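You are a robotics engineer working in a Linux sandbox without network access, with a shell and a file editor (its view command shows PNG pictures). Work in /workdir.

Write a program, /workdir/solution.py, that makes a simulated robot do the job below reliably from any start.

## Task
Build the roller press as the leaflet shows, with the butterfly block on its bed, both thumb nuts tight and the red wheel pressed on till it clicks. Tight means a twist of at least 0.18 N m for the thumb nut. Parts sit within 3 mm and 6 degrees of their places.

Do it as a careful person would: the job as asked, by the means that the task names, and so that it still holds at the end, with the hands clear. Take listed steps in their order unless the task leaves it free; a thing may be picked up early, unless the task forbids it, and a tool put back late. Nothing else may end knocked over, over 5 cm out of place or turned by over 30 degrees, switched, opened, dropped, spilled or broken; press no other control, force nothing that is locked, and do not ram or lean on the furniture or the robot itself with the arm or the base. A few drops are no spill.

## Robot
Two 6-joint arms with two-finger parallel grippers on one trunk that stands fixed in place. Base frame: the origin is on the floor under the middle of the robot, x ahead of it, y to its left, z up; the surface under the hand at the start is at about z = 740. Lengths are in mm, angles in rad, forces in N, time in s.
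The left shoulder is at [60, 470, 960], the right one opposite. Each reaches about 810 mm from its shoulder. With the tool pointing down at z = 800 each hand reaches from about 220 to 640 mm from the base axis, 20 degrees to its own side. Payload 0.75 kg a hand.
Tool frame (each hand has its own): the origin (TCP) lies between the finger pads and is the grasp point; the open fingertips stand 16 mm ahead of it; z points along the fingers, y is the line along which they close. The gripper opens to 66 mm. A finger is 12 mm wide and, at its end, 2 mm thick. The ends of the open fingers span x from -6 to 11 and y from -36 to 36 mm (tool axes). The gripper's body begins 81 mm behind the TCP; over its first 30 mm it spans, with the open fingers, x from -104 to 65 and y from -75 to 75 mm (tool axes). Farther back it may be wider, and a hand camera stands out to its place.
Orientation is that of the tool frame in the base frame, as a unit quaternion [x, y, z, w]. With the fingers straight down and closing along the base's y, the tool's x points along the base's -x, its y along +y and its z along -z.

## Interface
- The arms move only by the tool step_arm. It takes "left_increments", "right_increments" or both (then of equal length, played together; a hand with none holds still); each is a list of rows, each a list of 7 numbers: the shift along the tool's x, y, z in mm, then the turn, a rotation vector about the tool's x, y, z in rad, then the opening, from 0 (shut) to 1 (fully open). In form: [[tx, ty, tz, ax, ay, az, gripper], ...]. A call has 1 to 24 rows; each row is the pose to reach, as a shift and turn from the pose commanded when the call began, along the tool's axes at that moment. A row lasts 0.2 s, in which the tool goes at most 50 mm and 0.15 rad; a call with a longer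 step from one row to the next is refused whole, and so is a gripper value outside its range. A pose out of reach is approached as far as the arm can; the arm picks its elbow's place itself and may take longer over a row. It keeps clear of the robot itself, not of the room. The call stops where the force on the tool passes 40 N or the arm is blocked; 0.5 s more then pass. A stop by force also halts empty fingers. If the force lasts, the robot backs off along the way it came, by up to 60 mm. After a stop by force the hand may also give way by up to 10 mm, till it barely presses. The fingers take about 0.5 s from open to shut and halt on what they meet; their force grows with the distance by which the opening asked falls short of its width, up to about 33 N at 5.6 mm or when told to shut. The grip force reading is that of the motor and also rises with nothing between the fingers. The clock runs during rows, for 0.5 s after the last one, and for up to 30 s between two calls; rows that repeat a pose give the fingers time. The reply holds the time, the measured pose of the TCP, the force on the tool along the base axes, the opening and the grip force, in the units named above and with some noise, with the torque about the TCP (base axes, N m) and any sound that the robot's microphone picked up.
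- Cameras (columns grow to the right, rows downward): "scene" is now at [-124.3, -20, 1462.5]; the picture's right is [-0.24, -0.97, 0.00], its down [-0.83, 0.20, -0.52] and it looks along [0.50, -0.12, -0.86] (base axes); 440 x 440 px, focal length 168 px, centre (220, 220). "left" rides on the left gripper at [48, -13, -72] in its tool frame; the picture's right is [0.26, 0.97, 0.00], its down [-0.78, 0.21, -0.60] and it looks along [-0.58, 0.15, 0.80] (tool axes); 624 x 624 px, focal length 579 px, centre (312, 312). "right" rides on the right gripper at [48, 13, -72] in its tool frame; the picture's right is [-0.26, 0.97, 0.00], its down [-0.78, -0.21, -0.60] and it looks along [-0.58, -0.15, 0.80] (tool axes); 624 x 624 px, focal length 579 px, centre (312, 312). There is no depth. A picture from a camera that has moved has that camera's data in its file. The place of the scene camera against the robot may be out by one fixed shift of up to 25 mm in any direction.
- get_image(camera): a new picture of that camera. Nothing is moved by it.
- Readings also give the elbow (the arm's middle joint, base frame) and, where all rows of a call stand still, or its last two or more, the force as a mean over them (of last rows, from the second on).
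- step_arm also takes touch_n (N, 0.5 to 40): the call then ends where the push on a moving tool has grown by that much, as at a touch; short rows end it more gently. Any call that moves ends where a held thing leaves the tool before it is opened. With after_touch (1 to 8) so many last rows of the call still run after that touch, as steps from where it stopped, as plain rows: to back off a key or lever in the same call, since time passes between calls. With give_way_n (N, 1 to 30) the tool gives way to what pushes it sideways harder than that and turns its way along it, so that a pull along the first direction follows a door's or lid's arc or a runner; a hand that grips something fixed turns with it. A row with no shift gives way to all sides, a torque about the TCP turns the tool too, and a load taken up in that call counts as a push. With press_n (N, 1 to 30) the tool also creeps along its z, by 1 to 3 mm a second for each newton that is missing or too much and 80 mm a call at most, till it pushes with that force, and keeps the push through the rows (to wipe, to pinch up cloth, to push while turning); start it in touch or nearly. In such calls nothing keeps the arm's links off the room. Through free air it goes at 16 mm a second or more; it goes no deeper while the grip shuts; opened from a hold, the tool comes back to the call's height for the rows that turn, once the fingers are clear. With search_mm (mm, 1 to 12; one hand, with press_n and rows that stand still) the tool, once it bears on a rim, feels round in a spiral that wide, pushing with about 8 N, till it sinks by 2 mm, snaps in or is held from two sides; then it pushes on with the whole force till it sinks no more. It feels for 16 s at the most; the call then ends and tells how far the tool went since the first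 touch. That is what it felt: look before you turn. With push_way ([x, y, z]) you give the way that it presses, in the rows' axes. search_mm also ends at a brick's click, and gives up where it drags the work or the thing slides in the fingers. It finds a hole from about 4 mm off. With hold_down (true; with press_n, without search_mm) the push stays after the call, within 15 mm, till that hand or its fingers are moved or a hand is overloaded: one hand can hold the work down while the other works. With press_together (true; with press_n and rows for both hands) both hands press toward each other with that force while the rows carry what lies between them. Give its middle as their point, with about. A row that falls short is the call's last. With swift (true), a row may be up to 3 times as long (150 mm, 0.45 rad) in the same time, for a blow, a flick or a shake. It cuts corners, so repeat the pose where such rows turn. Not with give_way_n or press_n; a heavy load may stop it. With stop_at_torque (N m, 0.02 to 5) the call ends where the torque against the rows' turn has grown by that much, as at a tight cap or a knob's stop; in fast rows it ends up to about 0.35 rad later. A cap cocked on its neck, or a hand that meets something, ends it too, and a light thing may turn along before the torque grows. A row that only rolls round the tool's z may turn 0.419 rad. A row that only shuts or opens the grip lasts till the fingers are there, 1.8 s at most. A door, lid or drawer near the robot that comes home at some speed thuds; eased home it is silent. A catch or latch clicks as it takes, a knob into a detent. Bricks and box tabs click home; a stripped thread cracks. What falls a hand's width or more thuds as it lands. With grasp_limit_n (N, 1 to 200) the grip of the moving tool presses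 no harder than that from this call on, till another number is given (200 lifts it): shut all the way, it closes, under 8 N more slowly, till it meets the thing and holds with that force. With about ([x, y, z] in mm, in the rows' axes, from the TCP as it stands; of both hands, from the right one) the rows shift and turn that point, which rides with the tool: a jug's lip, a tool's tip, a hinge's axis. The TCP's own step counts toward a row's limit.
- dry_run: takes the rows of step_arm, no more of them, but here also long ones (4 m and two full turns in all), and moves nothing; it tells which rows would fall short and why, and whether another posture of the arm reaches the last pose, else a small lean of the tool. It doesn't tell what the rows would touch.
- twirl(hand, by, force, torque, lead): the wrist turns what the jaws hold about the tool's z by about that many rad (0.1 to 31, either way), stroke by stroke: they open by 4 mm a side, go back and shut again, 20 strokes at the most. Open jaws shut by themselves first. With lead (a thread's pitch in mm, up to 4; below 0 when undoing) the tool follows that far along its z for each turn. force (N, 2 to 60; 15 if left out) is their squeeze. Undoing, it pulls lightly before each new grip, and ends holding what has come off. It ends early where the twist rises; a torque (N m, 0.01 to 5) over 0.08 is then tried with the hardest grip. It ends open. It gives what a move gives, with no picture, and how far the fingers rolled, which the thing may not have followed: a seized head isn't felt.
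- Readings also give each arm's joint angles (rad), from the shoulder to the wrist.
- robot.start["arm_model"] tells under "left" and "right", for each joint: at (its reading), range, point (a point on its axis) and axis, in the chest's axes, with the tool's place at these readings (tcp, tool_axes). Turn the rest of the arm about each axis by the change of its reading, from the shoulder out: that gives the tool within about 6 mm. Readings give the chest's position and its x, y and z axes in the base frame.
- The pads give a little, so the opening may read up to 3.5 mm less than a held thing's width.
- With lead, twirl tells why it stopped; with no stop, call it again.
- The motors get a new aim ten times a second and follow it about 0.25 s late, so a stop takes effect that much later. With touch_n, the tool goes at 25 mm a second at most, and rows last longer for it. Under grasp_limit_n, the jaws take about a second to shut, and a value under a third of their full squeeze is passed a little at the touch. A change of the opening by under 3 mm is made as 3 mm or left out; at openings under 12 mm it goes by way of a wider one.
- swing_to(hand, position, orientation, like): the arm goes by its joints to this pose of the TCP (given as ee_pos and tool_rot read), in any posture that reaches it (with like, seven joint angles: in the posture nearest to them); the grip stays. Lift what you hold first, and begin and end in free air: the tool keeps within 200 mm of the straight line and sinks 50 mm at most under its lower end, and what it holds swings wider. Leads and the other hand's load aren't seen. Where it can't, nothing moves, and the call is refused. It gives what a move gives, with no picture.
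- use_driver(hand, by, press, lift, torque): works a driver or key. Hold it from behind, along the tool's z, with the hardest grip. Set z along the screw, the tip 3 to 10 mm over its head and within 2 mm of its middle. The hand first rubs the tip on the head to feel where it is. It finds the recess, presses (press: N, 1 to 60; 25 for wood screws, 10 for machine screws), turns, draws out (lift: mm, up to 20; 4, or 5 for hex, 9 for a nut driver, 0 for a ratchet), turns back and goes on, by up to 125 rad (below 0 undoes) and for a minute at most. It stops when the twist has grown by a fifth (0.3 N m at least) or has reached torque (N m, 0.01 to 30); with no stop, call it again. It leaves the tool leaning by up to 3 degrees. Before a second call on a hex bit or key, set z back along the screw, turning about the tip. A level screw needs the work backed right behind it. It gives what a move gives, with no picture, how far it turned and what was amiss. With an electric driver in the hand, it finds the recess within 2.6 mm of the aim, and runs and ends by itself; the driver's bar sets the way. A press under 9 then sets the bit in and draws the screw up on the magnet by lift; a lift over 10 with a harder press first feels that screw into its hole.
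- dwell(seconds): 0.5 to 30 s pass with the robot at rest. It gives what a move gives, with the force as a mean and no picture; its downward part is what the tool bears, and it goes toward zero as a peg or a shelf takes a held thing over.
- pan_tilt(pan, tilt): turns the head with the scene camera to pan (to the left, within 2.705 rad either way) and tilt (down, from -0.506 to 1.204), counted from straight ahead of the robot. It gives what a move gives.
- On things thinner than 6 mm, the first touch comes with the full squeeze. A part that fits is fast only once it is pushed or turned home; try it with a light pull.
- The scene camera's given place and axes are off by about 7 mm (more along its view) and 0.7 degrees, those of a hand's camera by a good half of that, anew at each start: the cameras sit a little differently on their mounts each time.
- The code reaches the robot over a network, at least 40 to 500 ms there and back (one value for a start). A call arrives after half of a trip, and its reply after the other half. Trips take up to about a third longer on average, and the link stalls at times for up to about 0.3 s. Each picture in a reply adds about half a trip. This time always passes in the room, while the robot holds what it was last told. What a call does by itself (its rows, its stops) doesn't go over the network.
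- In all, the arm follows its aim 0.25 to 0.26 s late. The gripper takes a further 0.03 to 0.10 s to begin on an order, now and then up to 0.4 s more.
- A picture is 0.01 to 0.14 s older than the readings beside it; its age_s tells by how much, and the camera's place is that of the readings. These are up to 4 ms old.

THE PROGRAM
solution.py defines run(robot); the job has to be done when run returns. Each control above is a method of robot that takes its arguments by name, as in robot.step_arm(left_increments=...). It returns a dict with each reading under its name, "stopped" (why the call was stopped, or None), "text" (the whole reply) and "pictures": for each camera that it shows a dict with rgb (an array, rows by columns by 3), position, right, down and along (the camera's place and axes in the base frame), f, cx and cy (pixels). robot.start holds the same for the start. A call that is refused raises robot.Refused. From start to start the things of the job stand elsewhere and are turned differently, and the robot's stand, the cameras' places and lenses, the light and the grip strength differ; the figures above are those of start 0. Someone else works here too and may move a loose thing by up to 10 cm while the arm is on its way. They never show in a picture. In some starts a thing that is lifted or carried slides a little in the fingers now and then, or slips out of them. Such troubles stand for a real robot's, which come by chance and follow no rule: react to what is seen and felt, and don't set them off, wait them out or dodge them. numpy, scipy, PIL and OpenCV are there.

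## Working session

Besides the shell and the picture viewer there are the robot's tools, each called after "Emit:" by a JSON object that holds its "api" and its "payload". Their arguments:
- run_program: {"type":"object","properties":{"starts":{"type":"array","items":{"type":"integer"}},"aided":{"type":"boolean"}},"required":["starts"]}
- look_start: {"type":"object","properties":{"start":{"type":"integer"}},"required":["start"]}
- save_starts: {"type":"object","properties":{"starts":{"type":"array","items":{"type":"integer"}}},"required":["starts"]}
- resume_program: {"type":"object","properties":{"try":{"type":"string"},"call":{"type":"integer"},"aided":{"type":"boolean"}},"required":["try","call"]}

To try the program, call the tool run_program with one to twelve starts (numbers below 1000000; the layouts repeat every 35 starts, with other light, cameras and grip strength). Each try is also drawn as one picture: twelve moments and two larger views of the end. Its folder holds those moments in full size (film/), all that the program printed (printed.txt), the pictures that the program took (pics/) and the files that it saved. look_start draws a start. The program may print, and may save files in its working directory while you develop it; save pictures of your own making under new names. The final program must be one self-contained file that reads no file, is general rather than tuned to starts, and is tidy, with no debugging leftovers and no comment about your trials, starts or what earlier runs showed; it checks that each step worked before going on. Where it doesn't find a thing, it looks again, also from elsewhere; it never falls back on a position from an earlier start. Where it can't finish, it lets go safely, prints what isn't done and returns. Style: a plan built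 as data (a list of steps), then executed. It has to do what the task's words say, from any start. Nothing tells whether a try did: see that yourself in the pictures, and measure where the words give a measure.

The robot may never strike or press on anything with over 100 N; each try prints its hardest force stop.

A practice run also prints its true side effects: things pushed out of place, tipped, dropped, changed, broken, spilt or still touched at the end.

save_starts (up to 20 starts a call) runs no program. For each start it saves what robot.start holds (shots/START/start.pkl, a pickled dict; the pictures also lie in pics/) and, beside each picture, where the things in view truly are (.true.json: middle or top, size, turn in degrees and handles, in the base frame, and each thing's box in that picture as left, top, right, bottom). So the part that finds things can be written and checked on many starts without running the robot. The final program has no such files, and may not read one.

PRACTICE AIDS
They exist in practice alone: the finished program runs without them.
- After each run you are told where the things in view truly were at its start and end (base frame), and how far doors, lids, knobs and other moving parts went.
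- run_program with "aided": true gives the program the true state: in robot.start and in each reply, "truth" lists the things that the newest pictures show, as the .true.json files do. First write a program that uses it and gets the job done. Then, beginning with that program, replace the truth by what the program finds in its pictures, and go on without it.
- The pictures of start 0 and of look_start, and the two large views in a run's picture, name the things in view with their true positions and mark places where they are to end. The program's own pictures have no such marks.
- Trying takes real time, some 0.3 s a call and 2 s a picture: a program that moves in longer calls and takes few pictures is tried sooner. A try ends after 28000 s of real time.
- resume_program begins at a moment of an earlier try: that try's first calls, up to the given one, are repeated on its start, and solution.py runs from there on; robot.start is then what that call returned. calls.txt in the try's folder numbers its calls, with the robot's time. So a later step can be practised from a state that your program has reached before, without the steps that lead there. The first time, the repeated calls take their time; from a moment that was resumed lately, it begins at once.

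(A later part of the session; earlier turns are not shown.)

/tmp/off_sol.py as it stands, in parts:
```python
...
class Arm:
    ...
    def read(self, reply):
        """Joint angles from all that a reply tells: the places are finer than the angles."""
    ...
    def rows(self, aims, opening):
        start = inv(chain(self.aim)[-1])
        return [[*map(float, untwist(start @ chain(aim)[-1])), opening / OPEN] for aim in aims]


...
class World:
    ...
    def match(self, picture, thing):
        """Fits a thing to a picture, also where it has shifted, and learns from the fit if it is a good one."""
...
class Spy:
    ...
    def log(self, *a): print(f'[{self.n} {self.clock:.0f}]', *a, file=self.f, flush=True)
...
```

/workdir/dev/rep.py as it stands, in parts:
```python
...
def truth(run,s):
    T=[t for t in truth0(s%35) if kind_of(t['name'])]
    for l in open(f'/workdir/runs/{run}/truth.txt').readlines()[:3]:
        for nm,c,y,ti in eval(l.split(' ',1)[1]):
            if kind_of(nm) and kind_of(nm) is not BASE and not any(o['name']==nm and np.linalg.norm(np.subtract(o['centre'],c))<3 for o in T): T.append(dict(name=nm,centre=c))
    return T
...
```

```bash
cd /workdir/dev; n=$(grep -n "STEP 15" ../runs/031_start71/log.txt | head -1 | cut -d: -f1); tail -n +$n ../runs/031_start71/log.txt | cut -c1-170 | tail -n +22 | head -130
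```

```text
[1116 1799]    adv ['off 8.4 -1.5 -2.9 0.0 -0.4 0.1'] F -4.9 9.6 3.5 w 48.4
[1117 1799]   see r base e86 p94 s19 u1 | drive e67 p96 s20 u3 | wheel e70 p94 s60 u2 off 8.0 -0.5 -2.1 0.2 -0.4 -0.1
[1118 1799]   see l base e80 p100 s12 u6 | drive none | wheel e60 p99 s100 u3 off 8.5 -1.4 -3.5 0.5 -0.2 0.0
[1118 1799]   not in wheel 0.0 0.0 0.0
[1120 1803]    bring 26 ['off 25.3 -0.1 -0.2 -0.0 -0.2 -0.2'] F 3.3 -4.8 -5.0 w 48.4
[1121 1803]   see r base e86 p81 s18 u1 | drive e55 p100 s24 u1 | wheel e73 p93 s88 u1 off 25.0 0.2 0.5 -0.0 -0.1 -0.3
[1122 1803]   see l base e78 p85 s14 u2 | drive e55 p85 s8 u2 | wheel e61 p99 s100 u2 off 25.3 -0.4 -0.1 -0.1 -0.0 -0.2
[1123 1805]    bring 22 ['off 23.4 1.1 -0.6 0.3 -0.1 -0.2'] F -4.6 4.6 2.3 w 48.4
[1124 1805]   see r base e83 p92 s18 u1 | drive e62 p100 s24 u2 | wheel e71 p97 s89 u2 off 23.2 1.1 -0.8 0.3 -0.0 -0.2
[1125 1805]   see l base e77 p90 s13 u2 | drive e60 p70 s6 u0 | wheel e62 p98 s100 u1 off 23.2 1.2 -0.6 0.3 0.0 -0.2
[1126 1808]    adv ['off 4.7 0.5 0.6 0.1 -0.1 -0.3'] F -3.2 4.6 1.8 w 48.4
[1127 1808]   see r base e83 p90 s18 u0 | drive e67 p94 s16 u0 | wheel e71 p89 s60 u2 off 4.3 1.1 1.5 0.1 -0.3 -0.5
[1128 1808]   see l base e75 p100 s11 u3 | drive e86 p90 s6 u1 | wheel e62 p96 s100 u4 off 4.5 0.2 0.3 0.3 -0.1 -0.4
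[1128 1808]   ENTERED wheel -0.6 0.0 1.4
[1128 1808] CHECKPOINT before press_on cpu 174
[1129 1811] take right bridge lean 20 w 50 310.3 -47.4 850.4 0.1 0.1 89.8
[1132 1818]   see r bridg e83 p99 s44 u4 309.9 -47.5 850.5 0.1 0.1 89.6
[1134 1820]   see r bridg e86 p98 s45 u3 309.9 -47.7 850.4 0.1 0.1 89.5
[1137 1825]   took 49.4 -0.1 -0.3 -0.2 -0.0 -0.3 0.0
[1138 1826]    push l F 2.0 0.7 -3.4 at 4.7 1.7 1.4 179.7 -39.8 179.1 w 48.4 r F 0.7 0.2 7.0 at -93.2 0.2 68.0 179.9 -20.2 -0.1 w 49.4
[1139 1828]    push l F 3.7 -1.5 -6.2 at 1.0 1.7 4.2 179.6 -40.2 179.2 w 48.4 r F -2.1 -0.7 7.8 at -93.2 0.2 68.0 180.0 -20.2 -0.3 w 49.4
[1140 1829]    push l F 10.9 0.9 -7.3 at -0.8 1.6 4.9 179.5 -40.0 179.3 w 48.4 r F -7.0 -0.3 12.4 at -93.2 0.1 68.0 179.8 -20.4 -0.2 w 49.4
[1141 1831]    push l F 18.0 1.1 -8.3 at -1.5 1.3 5.2 179.7 -40.1 178.9 w 48.4 r F -13.4 2.6 11.0 at -93.3 0.2 67.9 179.8 -20.4 -0.2 w 49.4
[1142 1832]    push l F 21.0 0.4 -7.5 at -1.6 1.3 5.4 179.4 -40.2 179.3 w 48.4 r F -18.8 4.1 11.6 at -93.1 0.2 67.9 179.7 -20.4 -0.3 w 49.4
[1143 1833] step_arm {}  heard: snap
[1143 1833]    push l F 25.2 2.2 -10.7 at -2.7 1.4 5.7 179.1 -40.2 179.6 w 48.4 r F -21.3 5.1 10.4 at -91.8 0.3 67.6 179.4 -20.7 -0.1 w 49.7
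[1144 1836]    push l F -1.9 -1.3 -5.3 at -2.2 1.4 4.2 179.0 -40.1 179.6 w 48.4 r F 2.3 -1.2 0.4 at -91.5 0.3 67.6 179.5 -20.9 -0.2 w 49.4
[1144 1836] release [] F 1.2 2.3 0.4 w 49.4
[1152 1850]   see r base e84 p100 s11 u0 | drive e75 p70 s18 u22 | wheel e64 p75 s71 u3 off -3.5 2.4 2.4 0.8 -1.8 -0.4
[1153 1850]   see l base e70 p100 s7 u4 | drive e28 p70 s13 u2 | wheel e63 p96 s96 u3 off -3.4 1.6 1.9 0.9 -1.7 -0.3
[1153 1850]   attend eyes 2 q -0.9 0.5 2.0 -1.4 0.5 -1.2
[1154 1852]    adv ['off -4.1 0.3 -1.8 0.7 -2.2 -0.4'] F -4.8 9.5 2.8 w 48.4
[1156 1854]   see r base e79 p100 s12 u0 | drive e70 p70 s21 u8 | wheel e69 p76 s65 u4 off -4.0 -0.3 -0.3 0.4 -0.7 -1.0
[1157 1854]   see l base e74 p100 s7 u1 | drive e56 p71 s15 u11 | wheel e63 p98 s97 u6 off -4.0 -0.3 -0.1 0.5 -0.7 -0.7
[1158 1856]    adv ['off -4.4 -0.9 -0.5 0.4 -0.9 -0.8'] F -10.2 18.8 13.6 w 48.4
[1160 1857]   see r base e82 p100 s11 u1 | drive e77 p70 s10 u8 | wheel e69 p74 s65 u2 off -4.1 0.5 0.3 0.4 -0.2 -0.3
[1161 1857]   see l base e71 p100 s7 u3 | drive e63 p73 s15 u7 | wheel e62 p99 s97 u5 off -4.1 -0.2 0.0 0.3 -0.1 -0.3
[1162 1860]    adv ['off -4.3 -0.6 -0.3 0.2 -0.1 -0.5'] F -11.3 23.1 15.2 w 48.4
[1164 1861]   see r base e80 p100 s12 u1 | drive e79 p70 s11 u5 | wheel e69 p76 s65 u2 off -4.2 0.8 0.2 0.2 0.4 -0.1
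[1165 1861]   see l base e69 p100 s7 u4 | drive e59 p72 s15 u3 | wheel e62 p99 s97 u4 off -4.1 -0.2 -0.3 0.3 0.5 -0.2
[1166 1864]    adv ['off -4.5 -0.4 -0.4 0.4 0.2 -0.2'] F -9.2 18.0 11.5 w 48.4
[1168 1865]   see r base e85 p100 s11 u1 | drive e79 p70 s10 u3 | wheel e69 p76 s65 u2 off -4.1 1.0 0.2 0.5 0.4 0.1
[1169 1865]   see l base e73 p100 s7 u4 | drive e63 p81 s16 u2 | wheel e62 p98 s97 u3 off -4.0 -0.1 -0.3 0.5 0.6 -0.1
[1170 1868]    adv ['off -4.3 -0.1 -0.2 0.6 0.2 -0.2'] F -10.6 19.7 14.7 w 48.4
[1172 1869]   see r base e84 p100 s11 u0 | drive e77 p70 s10 u2 | wheel e69 p73 s65 u2 off -4.1 1.1 0.2 0.7 0.5 0.1
[1173 1869]   see l base e72 p100 s7 u4 | drive e62 p79 s16 u1 | wheel e62 p99 s97 u4 off -4.0 -0.1 -0.4 0.7 0.7 -0.1
[1173 1869] release ['off -4.0 -0.1 -0.4 0.7 0.7 -0.1'] F 0.2 1.1 3.2 w 48.4
[1178 1878]   see r base e86 p100 s11 u1 | drive e76 p70 s10 u2 | wheel e72 p80 s84 u0 off -3.9 0.3 -0.2 0.6 0.9 -0.0
[1179 1878]   see l base e81 p99 s17 u2 | drive e38 p70 s11 u2 | wheel e67 p100 s100 u3 off -3.8 -0.1 -0.4 0.7 0.7 -0.0
[1179 1878] TROUBLE the wheel does not sit right
[1180 1880]    push l F -1.5 -0.0 -0.4 at 25.9 -2.2 33.3 179.1 -38.9 179.8 w 66.0 r F 2.0 -0.8 -0.4 at -58.2 154.9 96.6 -175.2 18.0 125.7 w 66.0
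[1180 1880] STEP 15 wheel
[1187 1894]   see l base e74 p94 s39 u15 | drive e24 p70 s18 u1 | wheel e75 p99 s100 u6 off -2.0 0.5 1.8 0.7 0.8 -1.0
[1188 1894]   see r base e83 p100 s12 u5 | drive e64 p70 s10 u3 | wheel e74 p80 s82 u7 off -3.9 0.1 -0.1 0.7 1.0 -0.5
[1188 1894] BEHOLD False 2 0.75
[1188 1894] take left wheel lean 41 w 49 311.8 41.5 790.5 0.8 0.5 88.5
[1192 1904]   see l wheel e69 p99 s100 u3 off -3.8 0.2 -0.0 0.7 0.9 -0.4
[1194 1907]   see l wheel e62 p99 s97 u3 off -3.8 0.2 0.0 0.7 0.9 -0.3
[1196 1910]    adv -0.2 -0.7 0.4
[1198 1913]   took 48.2 0.6 0.0 0.3 0.1 -0.9 0.5
[1201 1917]   SHOVED drive roller 0.48->0.82
[1201 1917]   see r base e80 p80 s27 u3 | drive e82 p88 s12 u0 | wheel e74 p99 s70 u1 off -3.3 0.3 0.2 1.2 1.0 0.2
[1202 1917]   see l base e69 p100 s7 u2 | drive e58 p82 s14 u1 | wheel e63 p95 s97 u2 off -3.3 0.0 -0.0 1.3 0.6 0.2
[1202 1917]   attend eyes 2 q -0.9 0.5 2.0 -1.4 0.5 -1.2
[1202 1917] CHECKPOINT before press_on cpu 184
[1203 1920]    adv ['off -4.3 -0.2 -0.2 1.3 0.3 0.1'] F -7.6 12.9 7.9 w 48.2
[1205 1921]   see r base e80 p79 s26 u0 | drive e82 p70 s9 u1 | wheel e76 p100 s56 u0 off -3.9 -0.1 0.1 1.2 0.8 0.2
[1206 1921]   see l base e68 p100 s7 u1 | drive e56 p75 s14 u0 | wheel e62 p96 s97 u2 off -3.9 -0.1 0.0 1.3 0.6 -0.0
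[1207 1924]    adv ['off -4.0 -0.3 0.1 1.3 0.2 -0.2'] F -8.8 11.1 8.7 w 48.2
[1209 1925]   see r base e83 p79 s26 u0 | drive e85 p70 s8 u1 | wheel e76 p99 s56 u0 off -3.8 -0.1 0.2 1.4 0.7 0.0
[1210 1925]   see l base e73 p100 s7 u0 | drive e58 p79 s14 u1 | wheel e62 p96 s97 u2 off -3.9 -0.1 0.1 1.4 0.5 -0.1
[1211 1927]    adv ['off -4.0 -0.3 0.2 1.5 0.3 -0.0'] F -7.7 12.7 8.2 w 48.2
[1213 1929]   see r base e82 p79 s26 u0 | drive e83 p71 s8 u1 | wheel e76 p99 s56 u0 off -3.8 -0.2 0.1 1.5 0.7 0.1
[1214 1929]   see l base e70 p100 s7 u1 | drive e59 p82 s14 u1 | wheel e62 p96 s98 u2 off -3.8 -0.1 0.2 1.4 0.5 -0.1
[1215 1931]    adv ['off -3.8 -0.4 0.2 1.5 0.2 -0.2'] F -8.4 13.0 8.9 w 48.2
[1217 1932]   see r base e84 p80 s26 u0 | drive e82 p70 s8 u1 | wheel e76 p99 s57 u0 off -3.8 -0.2 0.2 1.6 0.6 -0.0
[1218 1932]   see l base e68 p100 s7 u1 | drive e61 p81 s14 u1 | wheel e62 p97 s98 u2 off -3.9 -0.1 0.3 1.6 0.4 -0.1
[1219 1935]    adv ['off -4.0 -0.3 0.4 1.8 0.1 -0.3'] F -8.4 14.0 10.1 w 48.2
[1221 1936]   see r base e84 p80 s26 u0 | drive e83 p70 s8 u1 | wheel e76 p100 s55 u1 off -3.8 -0.3 0.1 1.9 0.6 0.1
[1222 1936]   see l base e72 p100 s7 u1 | drive e60 p79 s14 u1 | wheel e64 p97 s97 u3 off -3.9 -0.2 0.3 1.9 0.4 -0.2
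[1222 1936] release ['off -3.9 -0.2 0.3 1.9 0.4 -0.2'] F -1.1 2.3 3.7 w 48.2
[1227 1944]   see r base e84 p80 s27 u0 | drive e85 p73 s8 u1 | wheel e75 p97 s86 u1 off -3.8 0.7 0.4 1.9 0.3 0.1
[1228 1944]   see l base e84 p100 s16 u3 | drive e11 p93 s9 u0 | wheel e69 p99 s100 u6 off -3.8 -0.0 -0.3 1.9 0.5 0.0
[1228 1944] TROUBLE the wheel does not sit right
[1229 1946]    push l F -0.7 -0.9 -0.0 at 26.6 -2.0 33.0 177.4 -40.0 -179.1 w 66.0 r F 0.1 -0.0 -1.0 at -11.3 94.2 106.0 179.7 -1.3 110.1 w 66.0
[1229 1946] STEP 15 wheel
[1236 1962]   see l base e89 p84 s31 u0 | drive e31 p70 s13 u0 | wheel e81 p99 s100 u2 off -2.8 0.6 0.5 1.9 -0.3 -0.7
[1237 1962]   SHOVED drive roller 0.57->0.72
[1237 1962]   SHOVED wheel 0.21->0.74
[1237 1962]   see r base e89 p80 s31 u2 | drive e72 p85 s24 u3 | wheel e74 p86 s81 u1 off -4.3 0.2 0.5 1.9 0.9 -1.2
[1237 1962] BEHOLD False 2 0.81
[1237 1962] take left wheel lean 50 w 49 311.0 40.7 791.5 2.0 0.4 88.4
[1241 1974]   see l wheel e66 p93 s100 u5 off -3.9 -0.8 -0.6 1.9 0.9 -0.9
[1243 1976]   see l wheel e57 p82 s100 u3 off -3.8 -0.8 -0.5 1.9 0.8 -0.8
[1246 1981]   took 49.0 0.6 0.4 1.2 0.2 0.3 0.2
[1249 1984]   see r base e82 p81 s32 u2 | drive e84 p87 s23 u2 | wheel e67 p81 s66 u5 off -4.2 -0.5 -0.0 2.3 -0.5 -0.5
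[1250 1984]   see l base e89 p100 s5 u2 | drive none | wheel e64 p92 s100 u18 off -4.0 -0.8 -0.3 2.2 0.4 -0.8
[1250 1984]   attend eyes 2 q -0.7 0.7 1.7 -1.1 1.0 -1.7
[1250 1984] CHECKPOINT before press_on cpu 193
[1251 1986]    adv ['off -1.2 -0.7 -0.5 2.2 0.4 -0.8'] F 5.6 -6.1 -4.5 w 49.0
[1253 1987]   see r base e83 p78 s31 u1 | drive e74 p70 s19 u6 | wheel e69 p76 s74 u1 off -1.0 -0.1 -0.3 2.3 0.8 -0.5
[1254 1987]   see l base e85 p100 s7 u3 | drive e85 p100 s6 u2 | wheel e64 p92 s100 u1 off -0.8 -0.1 -0.2 2.4 0.7 -0.2
[1255 1990]    adv ['off 3.6 0.9 -0.3 2.7 0.6 0.3'] F 7.8 -11.1 -7.5 w 49.0
[1257 1991]   see r base e85 p75 s31 u1 | drive e63 p70 s21 u2 | wheel e75 p79 s79 u0 off 3.2 0.5 0.4 2.8 0.4 -0.0
[1258 1991]   see l base e93 p80 s8 u1 | drive e85 p83 s6 u1 | wheel e63 p94 s100 u1 off 3.4 0.0 -0.1 2.9 0.6 0.1
[1259 1994]    adv ['off 3.8 1.6 0.4 3.2 0.5 0.6'] F 8.0 -14.0 -7.8 w 49.0
[1261 1995]   see r base e85 p74 s31 u1 | drive e61 p70 s20 u4 | wheel e75 p80 s80 u0 off 3.4 1.2 1.2 3.2 -0.2 0.2
[1262 1995]   see l base e85 p70 s8 u1 | drive e89 p83 s6 u5 | wheel e63 p93 s100 u1 off 3.5 0.1 -0.0 3.3 0.3 0.1
[1263 1998]    adv ['off 4.0 0.8 0.4 3.6 0.3 0.5'] F 10.1 -17.1 -7.4 w 49.0
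[1265 1999]   see r base e86 p74 s32 u1 | drive e30 p70 s30 u1 | wheel e76 p79 s79 u1 off 3.4 1.0 1.3 3.6 -0.1 0.5
[1266 1999]   see l base e90 p70 s8 u1 | drive e83 p100 s6 u5 | wheel e63 p93 s100 u1 off 3.5 0.0 0.0 3.7 0.4 0.3
[1267 2002]    adv ['off 3.9 0.1 0.4 3.6 0.4 0.6'] F 9.0 -14.9 -7.8 w 49.0
[1269 2003]   see r base e86 p77 s31 u1 | drive e32 p88 s27 u1 | wheel e76 p79 s80 u1 off 3.4 0.9 1.4 3.7 -0.0 0.6
[1270 2003]   see l base e89 p70 s8 u1 | drive e82 p100 s6 u5 | wheel e64 p92 s100 u1 off 3.5 0.1 0.0 3.6 0.5 0.4
[1270 2003] release ['off 3.5 0.1 0.0 3.6 0.5 0.4'] F 1.1 -4.9 -1.4 w 49.0
[1275 2010]   see r base e85 p79 s32 u1 | drive e56 p70 s18 u4 | wheel e77 p85 s96 u1 off 3.1 0.4 0.2 3.7 0.4 0.2
[1276 2010]   see l base e87 p70 s6 u2 | drive none | wheel e65 p95 s100 u5 off 3.4 -0.4 -0.5 3.7 0.6 0.4
[1276 2010] TROUBLE the wheel does not sit right
[1277 2012]    push l F -0.9 -1.4 -1.4 at 35.6 -18.2 30.0 139.1 -32.4 -155.0 w 66.0 r F 1.9 0.3 -0.5 at -50.9 135.2 124.4 -178.2 8.4 123.5 w 66.0
[1277 2012] STEP 15 wheel
[1287 2033]   see l base e87 p79 s38 u0 | drive e79 p100 s11 u1 | wheel e79 p100 s100 u3 off 4.4 1.2 0.9 3.7 0.0 0.1
[1288 2033]   see r base e83 p97 s15 u1 | drive e59 p83 s21 u5 | wheel e74 p95 s96 u1 off 3.5 0.4 0.1 3.7 -0.1 0.3
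[1288 2033] BEHOLD False 2 0.79
[1288 2033] take left wheel lean 40 w 49 309.3 48.9 790.5 3.7 -0.1 90.5
[1291 2040]   see l wheel e58 p99 s100 u4 off 3.5 0.5 0.2 3.7 -0.1 0.5
[1293 2042]   see l wheel e54 p99 s100 u4 off 3.6 0.6 0.3 3.7 -0.2 0.6
[1296 2047]   took 48.5 -2.3 -1.1 0.4 -0.2 -0.4 0.0
[1299 2051]   see r base e80 p74 s36 u1 | drive e39 p79 s20 u5 | wheel e74 p100 s72 u1 off 3.5 -0.4 0.6 3.9 -0.3 0.4
[1300 2051]   see l base e81 p86 s15 u6 | drive none | wheel e49 p98 s100 u10 off 3.4 -0.9 0.0 3.7 0.6 0.1
[1300 2051]   attend eyes 2 q -0.9 0.5 1.9 -1.3 0.5 1.8
```

```bash
cd /workdir/dev; cat tr.py; cat > /tmp/t.py <<'E'
import re,glob,collections,numpy as np
for s in (71,73,75,76,77,79,83,85,86,88):
    L=open(f'/workdir/runs/031_start{s}/log.txt').read().split('\n')
    T={int(l.split()[0]):eval(l.split(' ',1)[1]) for l in open(f'/workdir/runs/031_start{s}/truth.txt')}
    cur=None; rows=collections.defaultdict(list); after=False
    for l in L:
        m=re.match(r'\[(\d+) (\d+)\] STEP (\d+) (.*)',l)
        if m: cur=int(m[3])
        if cur not in (5,6): continue
        if ' adv [' in l: after=2
        m=re.match(r'\[(\d+) \d+\]   see (.) base (.*) \| bed r (.*) off (.*)',l)
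        if m and after:
            after-=1
            if after==0:
                n=int(m[1]); off=np.array(m[5].split(),float)
                t=T.get(n) or T.get(n-1)
                b=[x for x in t if x[0]=='press base']
                if not b: continue
                b=b[0]; a=np.radians(b[2]); R=np.array([[np.cos(a),np.sin(a)],[-np.sin(a),np.cos(a)]])
                y0=50 if cur==5 else -50
                c=[(R@(np.array(x[1][:2])-b[1][:2])-(0,y0),x[1][2]-781) for x in t if x[0]=='bed rest']
                c=min(c,key=lambda c:np.linalg.norm(c[0]))
                mid=off[:2]+np.radians([off[4],-off[3]])*30.5
                rows[cur].append(f"({mid[0]-c[0][0]:+.1f},{mid[1]-c[0][1]:+.1f},{off[2]-c[1]:+.1f})")
    for k,v in rows.items(): print(s,k,len(v),' '.join(v[:9]))
E
python3 - < /tmp/t.py
```

```text
"""tr.py RUN_startN pattern calls..: true places in the base's frame."""
import sys,numpy as np
run,pat=sys.argv[1:3];want=set(map(int,sys.argv[3:]));base=None
for l in open(f'/workdir/runs/{run}/truth.txt'):
    n,r=l.split(' ',1);T=eval(r)
    base=next((t for t in T if t[0]=='press base'),base)
    if base and (int(n) in want or not want):
        a=np.radians(base[2]);R=np.array([[np.cos(a),np.sin(a),0],[-np.sin(a),np.cos(a),0],[0,0,1]])
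        print(n,'base',base[1][:2],base[2],[(t[0][:9],(R@(np.array(t[1])-[*base[1][:2],742])).round(1).tolist(),None if t[2] is None else round((t[2]-base[2]+180)%360-180),t[3]) for t in T if any(p in t[0] for p in pat.split(',')) and np.linalg.norm(np.subtract(t[1],base[1]))<150])
71 5 2 (+0.3,-0.6,+1.0) (+0.6,-0.2,+0.9)
71 6 2 (+1.4,-1.0,+3.7) (+1.2,+0.4,-0.3)
73 5 1 (-0.6,+0.1,+0.0)
73 6 3 (+1.8,-0.2,+0.5) (+2.4,+0.1,+0.6) (+1.3,+0.6,+0.8)
75 5 10 (-0.7,-0.2,-0.1) (-0.6,+0.3,+0.7) (-2.3,+0.5,+1.6) (-0.7,-0.6,+0.4) (-1.3,-0.8,+0.8) (-2.2,+0.1,+0.4) (-1.2,-0.6,-0.4) (-0.4,-0.5,+0.7) (-1.8,-0.5,+0.6)
75 6 14 (+2.1,-0.5,-0.3) (+2.9,-0.0,-0.5) (+2.5,-0.5,+0.0) (+3.5,-0.5,-0.7) (+2.4,+0.4,-0.5) (+2.8,-0.5,-0.6) (+3.7,+0.3,-1.8) (+3.3,+0.5,-0.7) (+3.4,+0.5,-1.6)
76 5 2 (-0.6,-1.0,+2.9) (+0.1,-0.5,+0.5)
76 6 1 (+1.6,-0.9,+0.9)
77 5 5 (+0.5,-0.3,+0.0) (+0.4,-0.6,+1.0) (+0.8,-0.1,+5.1) (+0.2,-0.3,+1.2) (+0.3,-0.2,+1.2)
77 6 1 (-1.5,+0.2,-0.2)
79 5 1 (-0.0,+0.0,+0.6)
79 6 2 (+0.0,+0.1,+0.7) (+0.6,-0.1,+0.3)
83 5 5 (+0.9,+0.4,-0.3) (+1.2,-0.1,+0.1) (+0.7,+0.3,+0.3) (+1.8,+0.2,+0.3) (+1.0,+0.9,-0.8)
83 6 5 (+0.3,-0.5,+0.2) (+0.5,-0.0,+1.2) (+0.4,+0.1,+1.2) (+0.5,-0.2,+0.9) (+0.3,+0.4,+0.5)
85 5 3 (-1.0,+0.3,+0.6) (-1.6,+0.4,+0.0) (-2.7,+0.2,+0.2)
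85 6 1 (-0.5,-0.7,+0.7)
86 5 5 (+1.0,+0.3,+0.1) (+1.6,-0.3,+0.2) (+2.1,+0.2,-1.2) (+3.1,+0.1,-0.6) (+0.8,+0.1,+0.2)
86 6 5 (+2.2,-0.9,+2.0) (+1.0,-0.6,-0.3) (+0.6,-0.4,-0.9) (+0.7,-1.0,+0.4) (+1.1,-0.5,+0.1)
88 5 1 (-0.3,+0.4,+1.3)
88 6 1 (-0.7,+0.2,+0.6)
```

```bash
cd /workdir/dev; cat arm.py belief.py; cat off.py; sed -n 1,65p x_dev.py | cut -c1-170
```

```text
from belief import *

LINKS = ((2, (0, 0, 0)), (1, (0, 0, 0)), (1, (59.54, 0, 300)), (2, (0, 0, 300)), (1, (0, 0, 0)), (2, (0, 0, 199.8)))
LOWEST = np.array([-2.95, -1.75, 0.1, -2.95, 0.2, -2.95])
HIGHEST = np.array([2.95, 1.2, 3.0, 2.95, 2.15, 2.95])
STIFFNESS = np.array([68, 240, 210, 70, 35, 8])
NIMBLE = np.array([0.15, 0, 0.05, 1, 1, 0])
OPEN = 66.0
DOWN = np.diag([-1.0, 1.0, -1.0])
PAD = pose((4.2, 0, 10))


def chain(q):
    """The frames of the six joints, seen from the shoulder; the last is the tool's."""
    frames = [np.eye(4)]
    for (axis, at), angle in zip(LINKS, np.moveaxis(q, -1, 0)):
        frames.append(frames[-1] @ hinge(axis, angle, at))
    return frames[1:]


def unchain(T):
    """The joints for tool poses seen from the shoulder; nan where they are out of reach."""
    (side, _, upper), lower, hand = LINKS[2][1], LINKS[3][1][2], LINKS[5][1][2]
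    x, y, z = np.moveaxis(T[..., :3, 3] - hand * T[..., :3, 2], -1, 0)
    span, crank = np.hypot(side, upper), np.arctan2(side, upper)
    cosine = (x * x + y * y + z * z - span ** 2 - lower ** 2) / (2 * span * lower)
    bend = np.arccos(np.where(abs(cosine) < 0.995, cosine, np.nan))
    waist = np.arctan2(y, x)
    rise = np.arctan2(np.hypot(x, y), z) - np.arctan2(lower * np.sin(bend), span + lower * np.cos(bend))
    M = hinge(1, -rise - bend) @ hinge(2, -waist) @ T
    return np.stack([waist, rise - crank, bend + crank, np.arctan2(M[..., 1, 2], M[..., 0, 2]),
                     np.arccos(np.clip(M[..., 2, 2], -1, 1)), np.arctan2(M[..., 2, 1], -M[..., 2, 0])], axis=-1)


def weight_torque(q):
    """About how hard the arm's weight turns each joint, in N m."""
    f = np.stack(chain(q), axis=-3)
    at, axes = f[..., :3, 3], f[..., np.arange(6), :3, [axis for axis, _ in LINKS]]
    axes = np.moveaxis(axes, 0, -2)
    elbow, wrist, hand = at[..., 2:3, :], at[..., 3:4, :], at[..., 5:, :] - 120 * f[..., 5:, :3, 2]
    joint = np.arange(6)[:, None]
    lever = 0.8 * (elbow / 2 - at) * (joint < 2) + 0.8 * ((elbow + wrist) / 2 - at) * (joint < 3) + 0.9 * (hand - at)
    return 0.00981 * (lever[..., 0] * axes[..., 1] - lever[..., 1] * axes[..., 0])


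def frame_of(picture):
    axes = np.c_[picture["right"], picture["down"], picture["along"]]
    return pose(picture["position"], Rotation.from_matrix(axes).as_matrix())


class Arm:
    """One arm: its readings, what the pictures have taught about it, and its motors' aim."""

    def __init__(self, name, belief, start):
        self.name, self.belief = name, belief
        self.signs = np.where(np.array([1, 0, 0, 1, 0, 1]) & (name == "left"), -1, 1)
        self.shoulder = pose(np.round(np.add(start["chest position"], start["arm_model"][name]["point"][1])))
        self.mount = belief.add(self.shoulder, spread(2, 0.3))
        self.offsets = belief.add(np.zeros(6), np.radians([1.6] * 6))
        self.sag = belief.add(np.zeros(6), [0, 0.001, 0.002, 0.004, 0.004, 0])
        self.slack = belief.add(np.eye(4), self.SLACK)
        self.q = None
        self.read(start)
        lens = inv(self.shoulder @ chain(self.q)[-1]) @ frame_of(start["pictures"][name])
        self.lens = belief.add(lens, spread(4, 0.45))
        self.aim, self.way = self.q.copy(), np.zeros(6)
        self.opening, self.adrift = OPEN, True

    SLACK = spread(0.35, 0.08)

    def read(self, reply):
        """Joint angles from all that a reply tells: the places are finer than the angles."""
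        q = np.delete(reply[self.name + "_joint angles"], 2) * self.signs
        f = [self.shoulder @ frame for frame in chain(q)]
        J = self._screws(f)
        rows = [np.eye(6) / 0.0006]
        errors = [np.zeros(6)]
        for key, link, moving in (("_ee_pos", 5, 6), ("_elbow", 2, 2)):
            rows.append((adjoint(pose(-f[link][:3, 3])) @ J)[:3] * (np.arange(6) < moving) / 0.12)
            errors.append((reply[self.name + key] - f[link][:3, 3]) / 0.12)
        q = q + np.linalg.lstsq(np.vstack(rows), np.hstack(errors), rcond=None)[0]
        if self.q is not None:
            keep = np.exp(-0.05 - np.linalg.norm(q - self.q) / 0.6)
            self.belief.loosen(self.slack, self.SLACK * np.sqrt(1 - keep ** 2), keep)
            self.slack.value = twist(untwist(self.slack.value) * keep)
        self.q = q
        self.width = reply[self.name + "_gripper_width"]
        self.force = np.array(reply[self.name + "_ft_force"])
        self.twist = reply[self.name + "_torque"] @ f[5][:3, 2]

    @staticmethod
    def _screws(frames):
        return np.array([adjoint(frame)[:, 3 + axis] for frame, (axis, _) in zip(frames, LINKS)]).T

    def frames(self, q):
        """Where the joints truly are at these readings."""
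        true = q + self.offsets.value + self.sag.value * weight_torque(q)
        return [self.mount.value @ frame for frame in chain(true)]

    def tool(self, q=None):
        return self.frames(self.q if q is None else q)[-1] @ self.slack.value

    def camera(self, q=None):
        return self.tool(q) @ self.lens.value

    def joints(self, T, rough=False):
        """The readings at which the tool truly has these poses; nan where it cannot."""
        q = unchain(inv(self.mount.value) @ T @ inv(self.slack.value)) - self.offsets.value
        if not rough:
            q = q - self.sag.value * weight_torque(q - self.sag.value * weight_torque(q))
        return np.where(((q > LOWEST) & (q < HIGHEST)).all(-1, keepdims=True), q, np.nan)

    def pose(self):
        return self.tool()

    def doubt(self, q=None):
        """How the tool moves with each unknown."""
        q = self.q if q is None else q
        J = np.zeros((6, len(self.belief.cov)))
        J[:, self.mount.at] = adjoint(self.mount.value)
        J[:, self.offsets.at] = self._screws(self.frames(q))
        J[:, self.sag.at] = J[:, self.offsets.at] * weight_torque(q)
        J[:, self.slack.at] = adjoint(self.tool(q))
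        return J

    def camera_doubt(self, q):
        J = self.doubt(q)
        J[:, self.lens.at] = adjoint(self.camera(q))
        return J

    def lead(self, q, way):
        """How far the aim must lie beyond the readings for each joint to creep this way."""
        load = weight_torque(q)
        friction = np.array([2.6, 2.4 + 1.48 * abs(load[1]), 6.3, 1.7, 2.8, 2.5])
        return (way * friction - load * (0, 2.63, 2.13, 12.7, 6.1, 0)) / 1000

    def lag(self):
        """How far the joints are held back by something else than their friction."""
        slack = self.aim - self.q
        return slack - slack.clip(*np.sort([self.lead(self.q, way * np.ones(6)) for way in (-1, 1)], axis=0))

    def aims(self, path, load=0):
        """The aims that bring the readings along a path of joint angles, despite friction and a load."""
        last, aim, way, aims = self.q, self.aim, self.way, []
        for q in path:
            moves = abs(q - last) > 0.0002
            way = np.where(moves, np.sign(q - last), way)
            aim = np.where(moves, q + self.lead(q, way) + load, aim)
            last = np.where(moves, q, last)
            aims.append(aim)
        return aims, way

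    def levers(self, q, point):
        """How a point of the tool moves with each joint."""
        return (adjoint(pose(-apply(self.tool(q), point))) @ self._screws(self.frames(q)))[:3]

    def pressing(self, q, force, rub=1):
        """The aim with which the pads, held back at these readings, press with a force, on top of a share of the friction."""
        give = force @ self.levers(q, PAD[:3, 3]) / 1000 / STIFFNESS
        return q + give + self.lead(q, rub * np.clip(give / 0.004, -1, 1))

    def at_ease(self):
        """The aim that pulls the joints neither way, so that they do not creep."""
        return self.q + self.lead(self.q, 0)

    def swerve(self, q, point, by, way):
        """The turns of the light joints that shift a point of the tool across a way."""
        across = np.eye(3) - np.outer(way, way)
        return NIMBLE * np.linalg.lstsq(across @ self.levers(q, point) * NIMBLE, across @ by, rcond=1e-6)[0]

    def arrive(self, aims, report):
        """Notes the aim after some rows. If one of them fell short, the aim is left that far before it."""
        self.aim = aims[-1]
        short = re.search(self.name + r" hand out of reach.*?\(row (\d+).*?by ([\d.]+) mm and ([\d.]+) rad", report)
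        if short:
            row, mm, rad = map(float, short.groups())
            goal = min(aims[int(row) - 1], aims[-1], key=lambda aim: abs(aim - self.q).sum())
            left = untwist(inv(chain(goal)[-1]) @ chain(self.at_ease())[-1])
            share = (mm + 290 * rad) / (np.linalg.norm(left[:3]) + 290 * np.linalg.norm(left[3:]) + 1e-9)
            self.aim, self.adrift = goal + (self.at_ease() - goal) * min(share, 1), True

    def rows(self, aims, opening):
        start = inv(chain(self.aim)[-1])
        return [[*map(float, untwist(start @ chain(aim)[-1])), opening / OPEN] for aim in aims]


class Head:
    """The scene camera, which is left as it stands."""

    name, q = "scene", None

    def __init__(self, belief, start):
        self.belief = belief
        self.lens = belief.add(frame_of(start["pictures"]["scene"]), spread(15, 0.8))

    def camera(self, q=None):
        return self.lens.value

    def camera_doubt(self, q):
        J = np.zeros((6, len(self.belief.cov)))
        J[:, self.lens.at] = adjoint(self.lens.value)
        return J


def paced(path, speed):
    """Cuts a path of joint angles into rows that set off and arrive softly; speed is in mm a row."""
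    path = np.array(path)
    fine = np.vstack([np.linspace(a, b, 12, endpoint=False) for a, b in zip(path, path[1:])] + [path[-1:]])
    T = chain(fine)[-1]
    shift = np.linalg.norm(np.diff(T[:, :3, 3], axis=0), axis=1)
    turn = Rotation.from_matrix(T[:-1, :3, :3].transpose(0, 2, 1) @ T[1:, :3, :3]).magnitude()
    run = np.r_[0, np.cumsum(np.maximum(shift, turn * 290) + 1e-9)]
    steps, room = [], run[-1]
    while room > 0:
        steps.append(min(speed, 1.5 + 0.9 * (run[-1] - room), 8 + room / 2))
        room -= steps[-1]
    at = np.cumsum(steps[::-1]) * run[-1] / sum(steps)
    return np.array([np.interp(at, run, column) for column in fine.T]).T
from geo import *


class Belief:
    """The joint covariance of everything that the pictures help to measure (a Kalman filter)."""

    def __init__(self):
        self.cov = np.zeros((0, 0))
        self.unknowns = []

    def add(self, value, sigma):
        unknown = Unknown(value, slice(len(self.cov), len(self.cov) + len(sigma)))
        self.cov = np.pad(self.cov, (0, len(sigma)))
        self.unknowns.append(unknown)
        self.loosen(unknown, sigma)
        return unknown

    def loosen(self, unknown, sigma, keep=1.0):
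        """Adds doubt; of the doubt so far, and its ties to the rest, the share keep remains."""
        self.cov[unknown.at] *= keep
        self.cov[:, unknown.at] *= keep
        sigma = np.asarray(sigma, float)
        self.cov[unknown.at, unknown.at] += np.diag(sigma ** 2) if sigma.ndim == 1 else sigma

    def rebase(self, unknown, J):
        """The unknown's error becomes J times the errors so far."""
        self.cov[unknown.at] = J @ self.cov
        self.cov[:, unknown.at] = self.cov @ J.T

    def measure(self, J, pull, information, floor, only=None):
        """Takes in a fit of J's quantities, never trusted beyond floor, for all unknowns or only one."""
        PJ = self.cov @ J.T
        gain = PJ @ inv(np.eye(len(J)) + information @ (J @ PJ + floor))
        free = np.zeros(len(self.cov), bool)
        free[slice(None) if only is None else only.at] = True
        self.cov -= gain @ information @ PJ.T * (free | free[:, None])
        self.cov = (self.cov + self.cov.T) / 2
        step = gain @ pull * free
        for unknown in self.unknowns:
            unknown.correct(step[unknown.at])

    def impose(self, J, error, sigma):
        """Takes in that J's quantities are off by error, give or take sigma."""
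        self.measure(J, error / sigma ** 2, np.diag(sigma ** -2), 0)


class Unknown:
    """A pose or a list of numbers, with its rows in the covariance."""

    def __init__(self, value, at):
        self.value, self.at = value, at

    def correct(self, step):
        self.value = self.value @ twist(step) if self.value.ndim == 2 else self.value + step


def spread(mm, degrees):
    return np.r_[np.broadcast_to(mm, 3), np.radians(np.broadcast_to(degrees, 3))]
"""Offline: exec the current dev build and load a checkpoint:  exec(open('off.py').read()); S=load('018',125)"""
import glob,os,sys
os.environ["OPENBLAS_NUM_THREADS"]="1"
import build as _b
_b.build('geo belief arm body shape parts sight world reach layout scout hands job x_dev'.split(),out='/tmp/off_sol.py')
exec(compile(open('/tmp/off_sol.py').read(),'/tmp/off_sol.py','exec'))
def load(run,n,robot=None): return loads(open(glob.glob(f'/workdir/runs/{run}/cp_{n}.pkl')[0],'rb').read(),robot)
import os, re, sys, time, pickle, io, base64, zlib, traceback
from PIL import Image
np.set_printoptions(precision=2, suppress=True, linewidth=200)
cv2.setNumThreads(1)
G_ = globals()
def _names():
    out = {}
    for k, v in list(G_.items()):
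        if isinstance(v, (Kind, Solid)) or (isinstance(v, type) and v.__module__ == Kind.__module__): out[id(v)] = k
        if isinstance(v, Kind): out[id(v.shape)] = k + '.shape'
    return out
def dumps(obj, robot):
    N = _names(); N[id(robot)] = 'ROBOT'; f = io.BytesIO(); p = pickle.Pickler(f)
    p.persistent_id = lambda o: N.get(id(o))
    class P(pickle.Pickler):
        def persistent_id(self, o): return N.get(id(o))
    P(f).dump(obj); return f.getvalue()
def loads(b, robot):
    class U(pickle.Unpickler):
        def persistent_load(self, k): return robot if k == 'ROBOT' else eval(k, G_)
    return U(io.BytesIO(b)).load()
class Spy:
    """Counts calls and logs them."""
    def __init__(self, robot, n=0):
        self.r, self.n, self.start, self.Refused, self.truth, self.clock = robot, n, robot.start, robot.Refused, robot.start.get('truth'), 0
        self.f, self.seen = open('log.txt', 'w'), set()
    def log(self, *a): print(f'[{self.n} {self.clock:.0f}]', *a, file=self.f, flush=True)
    def __getattr__(self, name):
        def call(**k):
            self.n += 1
            r = getattr(self.r, name)(**k)
            self.clock = r.get('clock', self.clock)
            if name == 'get_image': self.truth = r.get('truth')
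            odd = [l for l in r['text'].split('\n') if l.strip() and not l.startswith(('left_', 'right_', 'chest', 'head', 'clock')) and 'joints allow' not in l]
            if name != 'get_image' and (r.get('stopped') or [l for l in odd if re.sub(r'[-\d.]+', '', l) not in self.seen or re.search('click|thud|crack|reach|left the', 
                self.log(name, {a: b for a, b in k.items() if name == 'twirl'}, 'STOP:' + str(r['stopped']) if r.get('stopped') else '', '|'.join(odd))
                self.seen |= {re.sub(r'[-\d.]+', '', l) for l in odd}
            return r
        return call
def overlay(w, pic, name, things=None):
    im = cv2.resize(pic.rgb, None, fx=1.5, fy=1.5, interpolation=cv2.INTER_CUBIC)
    for t in things or [t for t in w.real() if t.kind is not BOARD]:
        u = pic.edge_lines(t.shape, inv(pic.pose()) @ t.pose(), w.blockers(pic, t), 400)[0]
        for p in (u + .5) * 1.5 - .5: cv2.circle(im, tuple((p * 16).astype(int)), 12, (255, 0, 255), -1, cv2.LINE_AA, 4)
    Image.fromarray(im if pic.eye.name == 'scene' else im[::-1, ::-1]).save(name + '.jpg', quality=88)
def say(*a): SPY.log(*a)
def ypr(T): return Rotation.from_matrix(T[:3, :3]).as_euler('xyz', True)
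def six(T): return np.r_[T[:3, 3], ypr(T)].round(1)
def spy_on(cls, name, after=None, before=None):
    f = getattr(cls, name)
    def g(self, *a, **k):
        if before: before(self, *a, **k)
        r = f(self, *a, **k)
        if after: after(self, r, *a, **k)
        return r
    setattr(cls, name, g)
def begin(robot, make):
    global SPY, JOB
    if 'STATE' in G_:
        SPY = Spy(robot, STATE_N); JOB = loads(open(STATE, 'rb').read(), SPY)
    else:
        SPY = Spy(robot); JOB = make(SPY)
    return JOB
def checkpoint(tag):
    open(f'cp_{SPY.n}.pkl', 'wb').write(dumps(JOB, SPY)); say('CHECKPOINT', tag, f'cpu {time.process_time():.0f}')
```

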